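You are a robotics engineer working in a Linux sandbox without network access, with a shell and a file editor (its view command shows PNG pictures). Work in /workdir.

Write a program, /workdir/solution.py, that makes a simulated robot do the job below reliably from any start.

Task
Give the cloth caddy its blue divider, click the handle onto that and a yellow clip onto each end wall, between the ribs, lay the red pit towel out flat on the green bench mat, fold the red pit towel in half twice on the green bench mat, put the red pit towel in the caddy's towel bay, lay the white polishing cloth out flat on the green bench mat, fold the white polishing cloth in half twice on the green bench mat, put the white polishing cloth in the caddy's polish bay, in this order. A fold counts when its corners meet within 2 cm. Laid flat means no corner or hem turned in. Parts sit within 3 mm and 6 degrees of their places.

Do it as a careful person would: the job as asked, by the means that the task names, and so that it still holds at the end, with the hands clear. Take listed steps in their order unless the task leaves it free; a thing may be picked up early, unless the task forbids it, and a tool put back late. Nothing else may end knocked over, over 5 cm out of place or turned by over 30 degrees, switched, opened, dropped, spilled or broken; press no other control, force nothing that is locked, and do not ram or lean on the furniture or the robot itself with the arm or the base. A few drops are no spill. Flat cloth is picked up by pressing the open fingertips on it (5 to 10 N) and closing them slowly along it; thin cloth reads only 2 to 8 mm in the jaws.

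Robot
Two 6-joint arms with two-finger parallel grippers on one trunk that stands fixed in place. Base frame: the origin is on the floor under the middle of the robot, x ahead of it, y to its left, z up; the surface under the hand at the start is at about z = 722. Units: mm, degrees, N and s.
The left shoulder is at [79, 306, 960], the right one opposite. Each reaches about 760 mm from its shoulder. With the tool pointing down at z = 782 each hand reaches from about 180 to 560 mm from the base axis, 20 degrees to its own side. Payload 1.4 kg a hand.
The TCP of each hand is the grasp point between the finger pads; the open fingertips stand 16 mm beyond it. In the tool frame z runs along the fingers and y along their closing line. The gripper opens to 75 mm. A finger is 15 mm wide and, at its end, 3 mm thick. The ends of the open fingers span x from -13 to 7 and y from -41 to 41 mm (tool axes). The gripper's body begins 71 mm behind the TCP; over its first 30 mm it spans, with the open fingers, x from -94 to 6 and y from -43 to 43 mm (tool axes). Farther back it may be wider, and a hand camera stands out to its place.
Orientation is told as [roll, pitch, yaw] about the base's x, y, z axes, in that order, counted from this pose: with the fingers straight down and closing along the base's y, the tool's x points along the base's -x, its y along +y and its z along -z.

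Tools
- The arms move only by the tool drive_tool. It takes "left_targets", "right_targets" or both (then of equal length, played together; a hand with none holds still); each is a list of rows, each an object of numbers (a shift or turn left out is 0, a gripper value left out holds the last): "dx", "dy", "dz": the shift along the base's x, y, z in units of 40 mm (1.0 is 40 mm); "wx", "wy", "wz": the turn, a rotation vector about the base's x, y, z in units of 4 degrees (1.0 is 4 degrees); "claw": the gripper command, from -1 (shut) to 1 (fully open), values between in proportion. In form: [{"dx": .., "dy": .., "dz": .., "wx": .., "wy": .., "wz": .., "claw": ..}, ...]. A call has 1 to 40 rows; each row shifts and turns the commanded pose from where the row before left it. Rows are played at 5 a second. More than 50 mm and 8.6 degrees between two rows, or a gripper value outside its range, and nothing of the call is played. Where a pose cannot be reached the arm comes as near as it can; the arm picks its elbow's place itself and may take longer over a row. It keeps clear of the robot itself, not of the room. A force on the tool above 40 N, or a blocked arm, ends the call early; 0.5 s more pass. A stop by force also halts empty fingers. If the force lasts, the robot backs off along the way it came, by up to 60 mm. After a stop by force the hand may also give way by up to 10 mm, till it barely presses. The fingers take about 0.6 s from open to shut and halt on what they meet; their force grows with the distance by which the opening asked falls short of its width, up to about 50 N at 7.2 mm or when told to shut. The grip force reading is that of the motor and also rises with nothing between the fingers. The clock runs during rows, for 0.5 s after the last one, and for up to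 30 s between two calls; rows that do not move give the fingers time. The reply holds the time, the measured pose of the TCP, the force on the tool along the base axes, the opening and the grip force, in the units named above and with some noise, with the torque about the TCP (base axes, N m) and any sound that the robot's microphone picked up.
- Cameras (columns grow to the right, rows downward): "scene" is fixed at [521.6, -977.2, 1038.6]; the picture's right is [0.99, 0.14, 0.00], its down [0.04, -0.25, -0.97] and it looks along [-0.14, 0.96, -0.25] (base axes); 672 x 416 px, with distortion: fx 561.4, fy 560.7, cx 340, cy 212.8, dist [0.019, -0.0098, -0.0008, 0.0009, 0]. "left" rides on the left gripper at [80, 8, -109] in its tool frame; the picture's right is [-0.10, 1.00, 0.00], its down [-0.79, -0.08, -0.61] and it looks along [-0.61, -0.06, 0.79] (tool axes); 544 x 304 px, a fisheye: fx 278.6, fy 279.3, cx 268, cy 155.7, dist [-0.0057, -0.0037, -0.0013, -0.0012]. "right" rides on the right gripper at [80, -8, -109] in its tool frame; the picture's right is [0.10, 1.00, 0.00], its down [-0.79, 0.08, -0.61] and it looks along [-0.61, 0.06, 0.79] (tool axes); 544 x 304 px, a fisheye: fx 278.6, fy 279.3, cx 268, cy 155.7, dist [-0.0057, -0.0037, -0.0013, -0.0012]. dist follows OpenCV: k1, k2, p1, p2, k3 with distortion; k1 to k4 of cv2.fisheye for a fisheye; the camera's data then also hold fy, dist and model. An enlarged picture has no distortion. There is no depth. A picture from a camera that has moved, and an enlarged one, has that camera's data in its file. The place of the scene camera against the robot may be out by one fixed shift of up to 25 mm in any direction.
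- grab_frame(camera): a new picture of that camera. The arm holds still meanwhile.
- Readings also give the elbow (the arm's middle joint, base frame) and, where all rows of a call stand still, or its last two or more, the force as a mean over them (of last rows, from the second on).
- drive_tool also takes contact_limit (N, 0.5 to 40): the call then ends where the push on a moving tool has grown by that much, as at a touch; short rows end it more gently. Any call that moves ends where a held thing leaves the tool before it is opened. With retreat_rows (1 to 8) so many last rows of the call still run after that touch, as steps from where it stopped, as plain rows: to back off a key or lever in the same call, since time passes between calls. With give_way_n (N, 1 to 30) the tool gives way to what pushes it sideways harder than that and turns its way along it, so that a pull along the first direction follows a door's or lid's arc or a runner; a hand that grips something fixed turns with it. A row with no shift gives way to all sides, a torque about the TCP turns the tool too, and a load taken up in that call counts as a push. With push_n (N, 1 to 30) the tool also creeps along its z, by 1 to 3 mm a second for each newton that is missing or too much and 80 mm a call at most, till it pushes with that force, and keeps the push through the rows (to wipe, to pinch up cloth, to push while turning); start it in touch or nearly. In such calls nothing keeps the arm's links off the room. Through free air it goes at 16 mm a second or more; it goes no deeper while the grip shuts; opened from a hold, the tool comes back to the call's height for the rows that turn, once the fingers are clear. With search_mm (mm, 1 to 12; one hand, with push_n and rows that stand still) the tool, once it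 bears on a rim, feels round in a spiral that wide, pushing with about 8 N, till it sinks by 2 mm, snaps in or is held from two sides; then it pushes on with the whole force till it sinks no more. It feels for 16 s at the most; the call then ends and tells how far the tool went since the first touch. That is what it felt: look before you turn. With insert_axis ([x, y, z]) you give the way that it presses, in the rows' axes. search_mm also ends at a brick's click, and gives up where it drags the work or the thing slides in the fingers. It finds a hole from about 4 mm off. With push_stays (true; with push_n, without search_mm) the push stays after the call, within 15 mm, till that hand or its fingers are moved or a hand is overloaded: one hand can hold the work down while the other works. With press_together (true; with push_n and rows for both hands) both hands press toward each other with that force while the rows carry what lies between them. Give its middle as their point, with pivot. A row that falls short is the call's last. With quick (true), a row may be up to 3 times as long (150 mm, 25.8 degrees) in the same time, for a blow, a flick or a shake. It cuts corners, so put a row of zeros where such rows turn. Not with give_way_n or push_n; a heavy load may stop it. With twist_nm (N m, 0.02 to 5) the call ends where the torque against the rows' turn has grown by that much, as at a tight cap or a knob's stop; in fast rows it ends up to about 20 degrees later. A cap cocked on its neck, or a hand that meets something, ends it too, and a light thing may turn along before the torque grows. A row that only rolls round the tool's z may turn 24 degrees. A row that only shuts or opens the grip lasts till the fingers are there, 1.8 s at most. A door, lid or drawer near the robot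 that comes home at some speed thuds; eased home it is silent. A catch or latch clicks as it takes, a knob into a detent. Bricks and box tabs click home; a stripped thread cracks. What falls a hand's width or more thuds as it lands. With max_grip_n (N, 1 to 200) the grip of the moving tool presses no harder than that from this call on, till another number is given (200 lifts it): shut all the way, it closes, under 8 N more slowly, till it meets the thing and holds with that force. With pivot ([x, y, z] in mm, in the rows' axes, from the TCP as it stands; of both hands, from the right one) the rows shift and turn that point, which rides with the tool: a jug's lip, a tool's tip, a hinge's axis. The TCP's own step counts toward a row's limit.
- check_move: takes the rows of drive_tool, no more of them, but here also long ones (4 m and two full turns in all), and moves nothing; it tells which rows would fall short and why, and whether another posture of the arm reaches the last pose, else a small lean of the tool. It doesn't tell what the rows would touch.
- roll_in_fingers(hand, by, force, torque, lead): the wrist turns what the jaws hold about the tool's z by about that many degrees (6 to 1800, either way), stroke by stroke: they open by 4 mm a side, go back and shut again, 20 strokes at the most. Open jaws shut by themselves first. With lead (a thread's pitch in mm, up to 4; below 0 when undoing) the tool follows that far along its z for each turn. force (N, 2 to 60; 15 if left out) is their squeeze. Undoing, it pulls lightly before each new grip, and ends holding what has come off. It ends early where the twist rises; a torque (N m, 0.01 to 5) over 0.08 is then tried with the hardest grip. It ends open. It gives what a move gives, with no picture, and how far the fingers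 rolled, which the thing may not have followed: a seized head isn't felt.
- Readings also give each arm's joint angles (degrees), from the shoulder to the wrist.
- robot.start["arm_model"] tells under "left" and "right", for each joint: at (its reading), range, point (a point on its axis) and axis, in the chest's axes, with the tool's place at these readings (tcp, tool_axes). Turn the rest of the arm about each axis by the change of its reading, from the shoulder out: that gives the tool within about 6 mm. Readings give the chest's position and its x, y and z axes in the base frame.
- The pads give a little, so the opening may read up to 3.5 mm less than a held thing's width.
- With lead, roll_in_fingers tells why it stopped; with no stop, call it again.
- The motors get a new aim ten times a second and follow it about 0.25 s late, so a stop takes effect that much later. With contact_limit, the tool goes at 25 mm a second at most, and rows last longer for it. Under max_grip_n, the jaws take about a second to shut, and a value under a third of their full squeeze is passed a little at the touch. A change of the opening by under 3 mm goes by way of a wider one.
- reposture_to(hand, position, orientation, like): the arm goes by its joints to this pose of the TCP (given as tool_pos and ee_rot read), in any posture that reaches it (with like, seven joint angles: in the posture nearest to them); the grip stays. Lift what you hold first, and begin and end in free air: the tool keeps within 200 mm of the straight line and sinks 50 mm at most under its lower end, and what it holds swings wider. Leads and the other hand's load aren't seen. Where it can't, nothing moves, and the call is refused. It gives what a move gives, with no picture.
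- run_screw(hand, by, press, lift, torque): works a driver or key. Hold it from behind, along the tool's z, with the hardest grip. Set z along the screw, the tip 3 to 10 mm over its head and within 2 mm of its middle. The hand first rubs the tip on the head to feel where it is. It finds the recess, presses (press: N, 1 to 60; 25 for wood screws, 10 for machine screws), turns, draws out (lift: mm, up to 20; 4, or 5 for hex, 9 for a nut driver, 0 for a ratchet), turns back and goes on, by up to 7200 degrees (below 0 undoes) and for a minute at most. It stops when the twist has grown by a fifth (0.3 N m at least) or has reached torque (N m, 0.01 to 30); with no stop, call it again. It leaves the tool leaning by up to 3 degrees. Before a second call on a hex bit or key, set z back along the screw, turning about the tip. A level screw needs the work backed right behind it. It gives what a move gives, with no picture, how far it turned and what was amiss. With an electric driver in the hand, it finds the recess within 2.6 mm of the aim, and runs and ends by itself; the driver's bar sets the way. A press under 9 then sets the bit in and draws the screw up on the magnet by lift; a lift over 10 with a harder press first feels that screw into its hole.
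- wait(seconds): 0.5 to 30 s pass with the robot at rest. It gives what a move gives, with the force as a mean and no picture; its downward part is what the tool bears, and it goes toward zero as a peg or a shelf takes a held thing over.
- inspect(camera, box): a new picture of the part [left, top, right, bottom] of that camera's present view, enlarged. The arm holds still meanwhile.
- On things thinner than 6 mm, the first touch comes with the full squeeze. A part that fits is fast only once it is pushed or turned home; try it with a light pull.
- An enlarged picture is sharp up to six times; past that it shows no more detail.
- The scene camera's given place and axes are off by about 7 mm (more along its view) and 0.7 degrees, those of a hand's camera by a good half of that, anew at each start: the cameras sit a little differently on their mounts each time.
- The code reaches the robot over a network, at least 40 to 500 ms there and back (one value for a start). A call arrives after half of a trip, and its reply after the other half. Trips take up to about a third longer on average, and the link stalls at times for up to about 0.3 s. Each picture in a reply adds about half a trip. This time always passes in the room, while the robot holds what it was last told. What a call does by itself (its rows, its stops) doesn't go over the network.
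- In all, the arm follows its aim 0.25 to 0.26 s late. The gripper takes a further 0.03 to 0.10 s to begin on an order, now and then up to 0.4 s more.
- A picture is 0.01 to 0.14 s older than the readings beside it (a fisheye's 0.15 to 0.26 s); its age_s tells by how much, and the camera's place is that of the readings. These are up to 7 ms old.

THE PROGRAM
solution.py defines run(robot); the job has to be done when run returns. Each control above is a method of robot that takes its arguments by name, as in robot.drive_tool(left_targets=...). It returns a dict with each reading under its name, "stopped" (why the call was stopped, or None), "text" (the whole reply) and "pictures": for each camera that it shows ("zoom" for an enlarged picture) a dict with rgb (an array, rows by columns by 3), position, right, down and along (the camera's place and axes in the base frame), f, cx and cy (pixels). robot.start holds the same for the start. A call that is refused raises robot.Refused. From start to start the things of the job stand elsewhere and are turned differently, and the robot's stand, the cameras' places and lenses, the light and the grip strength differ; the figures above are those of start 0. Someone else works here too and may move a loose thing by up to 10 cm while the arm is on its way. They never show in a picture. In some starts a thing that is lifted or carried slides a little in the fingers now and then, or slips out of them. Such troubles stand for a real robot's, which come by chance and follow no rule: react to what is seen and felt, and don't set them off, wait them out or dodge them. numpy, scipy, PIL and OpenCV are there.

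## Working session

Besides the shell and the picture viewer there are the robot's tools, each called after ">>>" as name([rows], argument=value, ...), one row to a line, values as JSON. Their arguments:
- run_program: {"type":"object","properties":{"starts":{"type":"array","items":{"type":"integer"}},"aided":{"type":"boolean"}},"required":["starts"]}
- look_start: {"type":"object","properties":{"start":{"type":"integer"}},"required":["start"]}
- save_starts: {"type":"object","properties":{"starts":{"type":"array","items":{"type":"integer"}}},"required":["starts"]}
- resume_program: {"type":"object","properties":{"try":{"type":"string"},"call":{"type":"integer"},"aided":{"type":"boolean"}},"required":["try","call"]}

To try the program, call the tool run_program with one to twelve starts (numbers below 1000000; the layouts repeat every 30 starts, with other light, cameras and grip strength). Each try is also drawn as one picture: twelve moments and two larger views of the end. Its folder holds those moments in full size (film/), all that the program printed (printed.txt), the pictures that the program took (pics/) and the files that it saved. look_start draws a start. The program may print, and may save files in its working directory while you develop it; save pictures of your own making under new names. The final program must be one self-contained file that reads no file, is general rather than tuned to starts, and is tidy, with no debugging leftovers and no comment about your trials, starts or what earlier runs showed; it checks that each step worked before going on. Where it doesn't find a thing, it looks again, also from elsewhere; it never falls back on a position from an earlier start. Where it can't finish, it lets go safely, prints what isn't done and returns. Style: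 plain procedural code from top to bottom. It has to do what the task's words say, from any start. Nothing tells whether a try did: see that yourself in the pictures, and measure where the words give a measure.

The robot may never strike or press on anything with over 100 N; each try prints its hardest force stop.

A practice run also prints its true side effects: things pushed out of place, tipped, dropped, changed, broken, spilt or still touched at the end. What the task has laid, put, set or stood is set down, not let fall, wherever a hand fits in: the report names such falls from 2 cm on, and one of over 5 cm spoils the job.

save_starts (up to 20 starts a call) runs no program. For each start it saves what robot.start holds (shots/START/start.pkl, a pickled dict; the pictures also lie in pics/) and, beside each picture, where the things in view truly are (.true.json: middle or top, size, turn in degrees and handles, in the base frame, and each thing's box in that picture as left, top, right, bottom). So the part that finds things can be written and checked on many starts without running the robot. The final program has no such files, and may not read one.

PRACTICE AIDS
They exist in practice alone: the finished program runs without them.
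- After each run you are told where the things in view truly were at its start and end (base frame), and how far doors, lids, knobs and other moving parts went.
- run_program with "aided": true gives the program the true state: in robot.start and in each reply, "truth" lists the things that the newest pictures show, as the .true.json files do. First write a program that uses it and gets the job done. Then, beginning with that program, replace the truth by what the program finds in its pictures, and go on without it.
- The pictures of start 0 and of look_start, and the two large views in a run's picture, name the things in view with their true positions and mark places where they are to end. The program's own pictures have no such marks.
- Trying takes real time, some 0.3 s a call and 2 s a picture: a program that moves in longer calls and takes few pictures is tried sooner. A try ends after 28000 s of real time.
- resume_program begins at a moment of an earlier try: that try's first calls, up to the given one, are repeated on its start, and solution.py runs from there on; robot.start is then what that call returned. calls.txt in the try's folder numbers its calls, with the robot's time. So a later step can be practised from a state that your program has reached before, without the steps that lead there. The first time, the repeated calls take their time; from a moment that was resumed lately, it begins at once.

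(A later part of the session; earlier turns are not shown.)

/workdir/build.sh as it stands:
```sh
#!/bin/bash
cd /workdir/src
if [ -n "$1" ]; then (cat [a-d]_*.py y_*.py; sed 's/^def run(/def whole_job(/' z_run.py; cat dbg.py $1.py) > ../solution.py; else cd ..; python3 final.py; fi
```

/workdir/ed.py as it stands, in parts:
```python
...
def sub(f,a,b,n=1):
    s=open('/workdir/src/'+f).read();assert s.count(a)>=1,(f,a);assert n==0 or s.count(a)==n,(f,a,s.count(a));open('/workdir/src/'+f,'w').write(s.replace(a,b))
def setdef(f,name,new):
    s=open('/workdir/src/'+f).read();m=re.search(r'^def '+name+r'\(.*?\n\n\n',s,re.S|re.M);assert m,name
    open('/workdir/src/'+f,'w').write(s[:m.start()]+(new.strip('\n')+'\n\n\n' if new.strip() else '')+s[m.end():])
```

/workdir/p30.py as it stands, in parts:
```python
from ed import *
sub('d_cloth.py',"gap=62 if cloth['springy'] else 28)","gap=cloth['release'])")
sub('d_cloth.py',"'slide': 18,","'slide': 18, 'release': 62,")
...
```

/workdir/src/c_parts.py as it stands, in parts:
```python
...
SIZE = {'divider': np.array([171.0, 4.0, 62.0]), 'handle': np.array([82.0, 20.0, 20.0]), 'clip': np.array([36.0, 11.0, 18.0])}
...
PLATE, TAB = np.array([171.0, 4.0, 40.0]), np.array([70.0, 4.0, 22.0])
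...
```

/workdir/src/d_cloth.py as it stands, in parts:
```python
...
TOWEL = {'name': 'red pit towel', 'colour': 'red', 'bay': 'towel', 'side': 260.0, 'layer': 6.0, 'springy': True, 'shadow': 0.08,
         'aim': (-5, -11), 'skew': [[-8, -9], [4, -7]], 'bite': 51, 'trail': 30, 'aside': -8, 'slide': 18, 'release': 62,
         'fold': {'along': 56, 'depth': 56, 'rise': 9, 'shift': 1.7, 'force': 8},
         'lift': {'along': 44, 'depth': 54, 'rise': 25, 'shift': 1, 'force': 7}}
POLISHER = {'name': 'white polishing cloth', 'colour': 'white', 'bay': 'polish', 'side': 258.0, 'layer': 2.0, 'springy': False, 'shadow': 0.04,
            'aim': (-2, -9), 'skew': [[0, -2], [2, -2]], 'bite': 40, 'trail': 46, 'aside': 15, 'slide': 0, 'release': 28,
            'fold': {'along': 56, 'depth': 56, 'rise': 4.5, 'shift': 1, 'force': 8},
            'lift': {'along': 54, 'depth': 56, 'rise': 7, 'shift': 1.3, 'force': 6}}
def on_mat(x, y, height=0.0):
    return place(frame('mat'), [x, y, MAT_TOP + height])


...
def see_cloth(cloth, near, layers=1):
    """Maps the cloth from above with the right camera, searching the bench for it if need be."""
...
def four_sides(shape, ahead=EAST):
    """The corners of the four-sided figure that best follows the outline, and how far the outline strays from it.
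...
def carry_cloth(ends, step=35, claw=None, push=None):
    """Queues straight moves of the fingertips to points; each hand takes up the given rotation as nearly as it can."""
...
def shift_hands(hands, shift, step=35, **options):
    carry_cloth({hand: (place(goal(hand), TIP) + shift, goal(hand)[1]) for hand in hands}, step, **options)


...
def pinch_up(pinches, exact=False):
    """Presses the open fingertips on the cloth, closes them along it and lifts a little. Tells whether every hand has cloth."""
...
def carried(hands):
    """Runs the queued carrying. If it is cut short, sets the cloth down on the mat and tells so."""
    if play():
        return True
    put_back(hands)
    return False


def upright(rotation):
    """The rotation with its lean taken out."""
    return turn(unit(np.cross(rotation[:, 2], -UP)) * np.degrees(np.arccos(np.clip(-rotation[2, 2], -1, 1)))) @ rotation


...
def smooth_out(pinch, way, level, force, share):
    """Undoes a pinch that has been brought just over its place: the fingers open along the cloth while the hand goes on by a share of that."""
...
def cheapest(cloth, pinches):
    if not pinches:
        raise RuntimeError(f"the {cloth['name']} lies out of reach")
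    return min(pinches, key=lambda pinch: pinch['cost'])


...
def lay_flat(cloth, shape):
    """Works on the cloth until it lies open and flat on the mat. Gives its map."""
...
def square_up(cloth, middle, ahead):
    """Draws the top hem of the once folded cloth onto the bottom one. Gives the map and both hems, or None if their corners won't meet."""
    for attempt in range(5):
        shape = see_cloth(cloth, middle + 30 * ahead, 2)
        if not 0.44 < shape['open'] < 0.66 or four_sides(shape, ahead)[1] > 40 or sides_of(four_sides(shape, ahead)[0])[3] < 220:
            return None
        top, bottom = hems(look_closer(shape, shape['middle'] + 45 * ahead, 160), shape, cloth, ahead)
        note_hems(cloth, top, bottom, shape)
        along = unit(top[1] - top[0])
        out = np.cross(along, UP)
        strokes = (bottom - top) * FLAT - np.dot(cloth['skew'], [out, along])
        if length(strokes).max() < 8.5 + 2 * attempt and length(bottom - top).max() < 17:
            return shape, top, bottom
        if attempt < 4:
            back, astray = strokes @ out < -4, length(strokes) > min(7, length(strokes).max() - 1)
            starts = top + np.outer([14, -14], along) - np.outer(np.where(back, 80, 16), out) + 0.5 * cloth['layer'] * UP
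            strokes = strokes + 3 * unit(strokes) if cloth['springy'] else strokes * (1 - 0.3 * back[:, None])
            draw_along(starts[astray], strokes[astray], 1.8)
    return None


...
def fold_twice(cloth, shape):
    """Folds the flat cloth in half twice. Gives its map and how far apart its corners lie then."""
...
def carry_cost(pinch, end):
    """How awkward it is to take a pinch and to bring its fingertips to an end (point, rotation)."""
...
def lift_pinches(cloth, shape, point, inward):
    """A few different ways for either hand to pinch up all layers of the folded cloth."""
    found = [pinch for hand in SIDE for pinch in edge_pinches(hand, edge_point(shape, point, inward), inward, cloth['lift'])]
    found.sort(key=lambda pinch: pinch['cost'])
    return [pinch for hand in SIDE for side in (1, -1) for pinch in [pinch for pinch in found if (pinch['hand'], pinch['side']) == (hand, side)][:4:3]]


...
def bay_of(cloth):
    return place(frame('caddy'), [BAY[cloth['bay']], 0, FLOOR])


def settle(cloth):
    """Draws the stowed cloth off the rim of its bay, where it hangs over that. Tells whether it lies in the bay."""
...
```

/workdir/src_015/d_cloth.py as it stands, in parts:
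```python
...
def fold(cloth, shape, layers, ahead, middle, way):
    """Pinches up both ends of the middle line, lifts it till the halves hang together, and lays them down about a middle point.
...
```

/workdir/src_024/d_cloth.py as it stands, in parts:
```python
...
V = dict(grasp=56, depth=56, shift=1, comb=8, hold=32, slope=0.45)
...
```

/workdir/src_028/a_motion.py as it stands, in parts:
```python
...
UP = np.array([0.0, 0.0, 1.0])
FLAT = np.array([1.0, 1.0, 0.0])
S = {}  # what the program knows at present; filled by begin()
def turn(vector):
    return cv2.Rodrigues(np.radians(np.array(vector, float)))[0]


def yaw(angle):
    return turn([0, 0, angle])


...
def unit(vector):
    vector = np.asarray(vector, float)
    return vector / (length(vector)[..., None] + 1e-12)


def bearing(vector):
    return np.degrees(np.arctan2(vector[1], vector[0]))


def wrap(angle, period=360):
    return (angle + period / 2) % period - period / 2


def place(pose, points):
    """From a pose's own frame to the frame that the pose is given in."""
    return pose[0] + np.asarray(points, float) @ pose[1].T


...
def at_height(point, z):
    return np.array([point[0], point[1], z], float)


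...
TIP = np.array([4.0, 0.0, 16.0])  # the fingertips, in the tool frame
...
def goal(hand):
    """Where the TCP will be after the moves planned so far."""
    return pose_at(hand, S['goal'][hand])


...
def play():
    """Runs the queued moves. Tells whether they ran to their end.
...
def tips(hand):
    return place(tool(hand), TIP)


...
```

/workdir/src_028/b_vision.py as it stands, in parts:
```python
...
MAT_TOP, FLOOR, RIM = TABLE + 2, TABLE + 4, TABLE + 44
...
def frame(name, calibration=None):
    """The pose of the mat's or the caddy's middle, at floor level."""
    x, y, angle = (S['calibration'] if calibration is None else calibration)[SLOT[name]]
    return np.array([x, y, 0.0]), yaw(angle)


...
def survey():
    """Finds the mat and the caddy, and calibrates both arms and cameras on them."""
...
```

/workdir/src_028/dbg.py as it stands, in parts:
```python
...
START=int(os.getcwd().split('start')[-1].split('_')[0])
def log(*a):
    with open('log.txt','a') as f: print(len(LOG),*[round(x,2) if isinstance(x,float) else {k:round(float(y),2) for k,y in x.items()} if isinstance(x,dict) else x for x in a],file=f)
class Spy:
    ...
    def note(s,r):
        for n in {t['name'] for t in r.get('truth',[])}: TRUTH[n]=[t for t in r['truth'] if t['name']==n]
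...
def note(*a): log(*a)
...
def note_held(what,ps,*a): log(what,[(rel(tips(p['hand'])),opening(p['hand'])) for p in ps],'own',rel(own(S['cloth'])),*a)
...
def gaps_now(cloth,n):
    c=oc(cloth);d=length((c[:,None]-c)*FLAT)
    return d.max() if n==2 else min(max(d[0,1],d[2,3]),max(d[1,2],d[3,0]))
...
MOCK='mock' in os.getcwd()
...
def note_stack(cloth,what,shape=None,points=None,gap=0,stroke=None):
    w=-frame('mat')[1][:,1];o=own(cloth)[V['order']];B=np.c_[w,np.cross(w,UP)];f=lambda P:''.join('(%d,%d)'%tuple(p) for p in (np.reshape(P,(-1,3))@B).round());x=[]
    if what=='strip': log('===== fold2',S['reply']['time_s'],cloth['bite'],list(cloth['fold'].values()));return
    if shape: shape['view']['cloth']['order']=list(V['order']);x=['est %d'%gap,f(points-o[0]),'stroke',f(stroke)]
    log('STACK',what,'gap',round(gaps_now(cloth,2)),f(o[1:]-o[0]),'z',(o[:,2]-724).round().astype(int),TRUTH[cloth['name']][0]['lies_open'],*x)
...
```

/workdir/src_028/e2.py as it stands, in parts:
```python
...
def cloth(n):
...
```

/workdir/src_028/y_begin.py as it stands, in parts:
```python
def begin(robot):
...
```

```bash
cd /workdir; cp -r src src_029; grep -n "CADDY\b" src/b_vision.py | head -3; python3 - <<'E'
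from ed import *
f='d_cloth.py'
sub(f,"'bite': 40, 'trail': 46, 'aside': 15, 'slide': 0, 'release': 28","'bite': 37, 'trail': 46, 'aside': 15, 'slide': 0, 'release': 52")
sub(f,"""    for attempt in range(5):
        shape = see_cloth(cloth, middle + 30 * ahead, 2)""","""    for attempt, limit in enumerate((8.5, 10.5, 13, 18, 24)):
        shape = see_cloth(cloth, middle + 30 * ahead, 2)""")
sub(f,"< 8.5 + 2 * attempt and","< limit and")
setdef(f,'stow','''def way_in(cloth, onward, drop):
    """The fingertips' way into a bay, as distances beyond its middle and heights over its floor.

    Limp cloth is drawn in over the side wall, which strokes its layers back so that none lands tucked under."""
    if cloth['springy'] or abs(onward @ frame('caddy')[1][:, 0]) > 0.5:
        way = [(-40, drop + 100), (-40, drop + 30), (-74, drop + 10), (-30, drop - 16)]
    else:
        way = [(-145, drop + 100), (-145, drop + 12), (-70, drop + 2), (-35, drop - 16), (-5, 60)]
    return way + [(cloth['trail'] - 12, 36), (cloth['trail'], 0)]


def trail_in(cloth, pinch, drop):
    """Carries the folded cloth, which hangs by a drop, to the floor of its bay. Tells whether it got there."""
    hand, (point, rotation) = pinch['hand'], pinch['end']
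    shift_hands([hand], (FLOOR + drop + 100 - place(goal(hand), TIP)[2]) * UP)
    for leg, (ahead, height) in enumerate(way_in(cloth, pinch['onward'], drop)):
        spot = at_height(point + (ahead - cloth['trail']) * pinch['onward'], max(FLOOR + height, point[2]))
        carry_cloth({hand: (spot, rotation)}, 14 if leg else 28)
        if not leg and not carried([hand]):
            return False
    return True


def stow(cloth, shape, bay):
    """Pinches up the folded cloth by one side, lifts it clear of the rim and trails it down into its bay.

    Thick cloth is taken by its loose edges. Thin cloth, whose lowest layers a finger would slide over, is taken by its last fold."""
    corners = four_sides(shape, -frame('mat')[1][:, 1])[0][[0, 1, 2, 3] if cloth['springy'] else [1, 0, 3, 2]]
    inward, aside, options = unit(corners[1] + corners[2] - corners[0] - corners[3]), unit(corners[0] - corners[3]), []
    for pinch in lift_pinches(cloth, shape, corners[3] + cloth['lift']['along'] * aside, inward):
        offset = (pinch['inner'] - corners.mean(0)) * FLAT + cloth['aside'] * aside
        offset += (9 + 3.3 * cloth['layer']) * UP - (offset @ inward + cloth['trail']) * inward
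        rotation = turn(10 * cloth['springy'] * np.cross(inward, UP)) @ upright(pinch['pose'][1])
        for quarter, bother in ((0, 0), (180, 10), (90, 25), (-90, 25)):
            swing = yaw(quarter + wrap(bearing(frame('caddy')[1][:, 0]) - bearing(inward), 90))
            end = bay + swing @ offset, swing @ rotation
            options.append(dict(pinch, cost=carry_cost(pinch, end) + bother, end=end, onward=-swing @ inward, aside=swing @ aside))
    pinch = cheapest(cloth, options)
    if not pinch_up([pinch]):
        return
    hand, (point, rotation), level = pinch['hand'], pinch['end'], FLOOR + 6 + 2 * cloth['layer']
    drop = ((corners - tips(hand)) @ inward).max() + 6
    note('stow', pinch['cost'], hand, pinch['onward'], drop)
    shift_hands([hand], 0.8 * drop * UP + 0.3 * drop * inward, 20)
    if not trail_in(cloth, pinch, drop):
        return
    for slide in (0, cloth['slide']):
        carry_cloth({hand: (at_height(point + slide * pinch['aside'], level), rotation)}, 6)
    play()
    smooth_out(dict(pinch, gap=cloth['release']), pinch['onward'], level, 0, 0.1)
''')
E
cat > src/e20.py <<'E'


LIMIT=1330
class Late(Exception): pass
def late(t):
    if time.time()-T0>t or S['reply']['time_s']>t*.7: raise Late()
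def draw(n,shape):
    late(900);log('--- op',n,S['reply']['time_s'])
_trail_in,_way_in=trail_in,way_in
def way_in(cloth,onward,drop):
    w=_way_in(cloth,onward,drop)
    if V.get('var')=='C' and len(w)==7: w=w[:2]+[(-72,drop-6),(-40,64),(-15,42),(10,26),(30,20),(cloth['trail'],0)]
    return w
def trail_in(cloth,pinch,drop):
    seq='BCB' if START%2 else 'CBC';hand,(point,rotation)=pinch['hand'],pinch['end']
    if time.time()-T0>1180: seq=seq[:1]
    for n,v in enumerate(seq):
        V['var']=v
        if n: shift_hands([hand],0.8*drop*UP-0.5*drop*pinch['onward'],20)
        if not _trail_in(cloth,pinch,drop): return False
        play();note_held('laid',[pinch]);note_stack(cloth,'path'+v)
        if n==1:
            carry_cloth({hand:(point+16*pinch['aside'],rotation)},6);play();note_stack(cloth,'slid'+v)
    return True
def trial(cloth):
    S['cloth']=cloth;shape=see_cloth(cloth,on_mat(70,-250))
    shape=lay_flat(cloth,shape);log('FLAT');late(980)
    shape,gap=fold_twice(cloth,shape);log('GAP',float(gap))
    if cloth['springy'] or not MOCK and not(shape['open']<.33 and gaps_now(cloth,2)<60): raise Late()
    log('===== stow',S['reply']['time_s']);note_stack(cloth,'before')
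    stow(cloth,shape,bay_of(cloth));note_stack(cloth,'stowed');log('SETTLE',settle(cloth))
def main(robot):
    begin(robot);survey();V.update(draw=draw)
    try:
        S['holder']=((on_mat(190,75,30),np.eye(3)),np.array([30.,180,64]))
        S['squeeze']=22
        S['fitted']=[((np.array([0,0,746.]),yaw(90)),PLATE),((np.array([0,0,777.]),yaw(90)),TAB),((np.array([0,0,788.]),yaw(90)),SIZE['handle'])]
        POLISHER['bay']='towel'
        trial(POLISHER);late(800);trial(TOWEL)
    except Late: log('LATE')
E
./build.sh e20; time ./mk.sh 151 162; grep -hE "stow|STACK|laid|Error|LATE" /tmp/mock_start151/log.txt /tmp/mock_start162/log.txt | cut -c1-150 | head -40
```

```text
5:MAT, CADDY, LABEL = np.array([320.0, 330.0, 2.0]), np.array([358.0, 178.0, 43.6]), np.array([42.0, 120.0, 0.0])
224:             ('caddy', 'grey', box_edges(CADDY, (TABLE + CADDY[2] / 2) * UP, 12, 6, True)),
235:    return (np.abs(local(frame('caddy'), sight_crossing(view, points, z))[..., :2]) < CADDY[:2] / 2 + margin).all(-1)
151 calls 168 sim s 421 lowest 701 cpu 20.3 [] {('arms', 'trial>lay_flat>tidy>see_cloth>look>look'): (5, 49, 2)}
162 calls 164 sim s 411 lowest 684 cpu 19.8 [('trial>lay_flat>tidy>see_cloth>look>look', (51, 'left', [-48.0, 69.0, 29.0, 75.0, 92.0, -5.0]))] {('arms', 'trial>lay_flat>tidy>see_cloth>look>look'): (13, 130, 9)}
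80 STACK fold gap 182 (-1,129)(-130,128)(-129,-1) z [3 3 3 3] 0.5
85 STACK seen gap 182 (-1,129)(-130,128)(-129,-1) z [3 3 3 3] 0.5 est 9 (-5,133)(-6,133)(-1,125)(-2,128)(-1,125)(-3,128) stroke (0,0)
85 ===== stow 203.4
85 STACK before gap 182 (-1,129)(-130,128)(-129,-1) z [3 3 3 3] 0.5
88 stow 9.95 right [-0.0  1.0  0.0] 107.83
90 laid [([116, 315, 17], 3)] own [[-30, 7, 3], [99, 7, 3], [99, -122, 3], [-30, -122, 3]]
90 STACK pathB gap 182 (-1,129)(-130,128)(-129,-1) z [3 3 3 3] 0.5
92 laid [([116, 315, 17], 3)] own [[-30, 7, 3], [99, 7, 3], [99, -122, 3], [-30, -122, 3]]
92 STACK pathC gap 182 (-1,129)(-130,128)(-129,-1) z [3 3 3 3] 0.5
93 STACK slidC gap 182 (-1,129)(-130,128)(-129,-1) z [3 3 3 3] 0.5
95 laid [([117, 316, 18], 3)] own [[-30, 7, 3], [99, 7, 3], [99, -122, 3], [-30, -122, 3]]
95 STACK pathB gap 182 (-1,129)(-130,128)(-129,-1) z [3 3 3 3] 0.5
97 STACK stowed gap 178 (-1,126)(-127,125)(-126,-1) z [3 3 3 3] 0.5
158 STACK fold gap 182 (-1,129)(-130,128)(-129,-1) z [3 3 3 3] 0.5
161 STACK seen gap 182 (-1,129)(-130,128)(-129,-1) z [3 3 3 3] 0.5 est 15 (6,136)(6,136)(-3,128)(-4,128)(-3,124)(-5,127) stroke (10,8)
168 STACK seen gap 182 (-1,129)(-130,128)(-129,-1) z [3 3 3 3] 0.5 est 15 (7,136)(6,136)(-3,128)(-4,128)(-3,124)(-5,127) stroke (10,8)
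168 LATE
83 STACK fold gap 182 (1,129)(-128,130)(-129,1) z [3 3 3 3] 0.5
88 STACK seen gap 182 (1,129)(-128,130)(-129,1) z [3 3 3 3] 0.5 est 12 (-4,137)(-5,137)(0,125)(-1,130)(0,125)(-3,129) stroke (0,0)
88 ===== stow 207.6
88 STACK before gap 182 (1,129)(-128,130)(-129,1) z [3 3 3 3] 0.5
91 stow 10.93 right [0.0 1.0 0.0] 108.86
93 laid [([120, 311, 13], 3)] own [[-31, 5, 3], [98, 5, 3], [98, -124, 3], [-31, -124, 3]]
93 STACK pathC gap 182 (1,129)(-128,130)(-129,1) z [3 3 3 3] 0.5
95 laid [([122, 313, 19], 3)] own [[-31, 5, 3], [98, 5, 3], [98, -124, 3], [-31, -124, 3]]
95 STACK pathB gap 182 (1,129)(-128,130)(-129,1) z [3 3 3 3] 0.5
96 STACK slidB gap 182 (1,129)(-128,130)(-129,1) z [3 3 3 3] 0.5
98 laid [([121, 312, 16], 3)] own [[-31, 5, 3], [98, 5, 3], [98, -124, 3], [-31, -124, 3]]
98 STACK pathC gap 182 (1,129)(-128,130)(-129,1) z [3 3 3 3] 0.5
100 STACK stowed gap 178 (1,126)(-125,127)(-126,1) z [3 3 3 3] 0.5
161 STACK fold gap 182 (1,129)(-128,130)(-129,1) z [3 3 3 3] 0.5
164 STACK seen gap 182 (1,129)(-128,130)(-129,1) z [3 3 3 3] 0.5 est 16 (7,140)(7,140)(-3,130)(-3,130)(-3,127)(-4,128) stroke (10,10)
164 LATE
real	0m21.309s
user	0m39.066s
sys	0m1.067s
```

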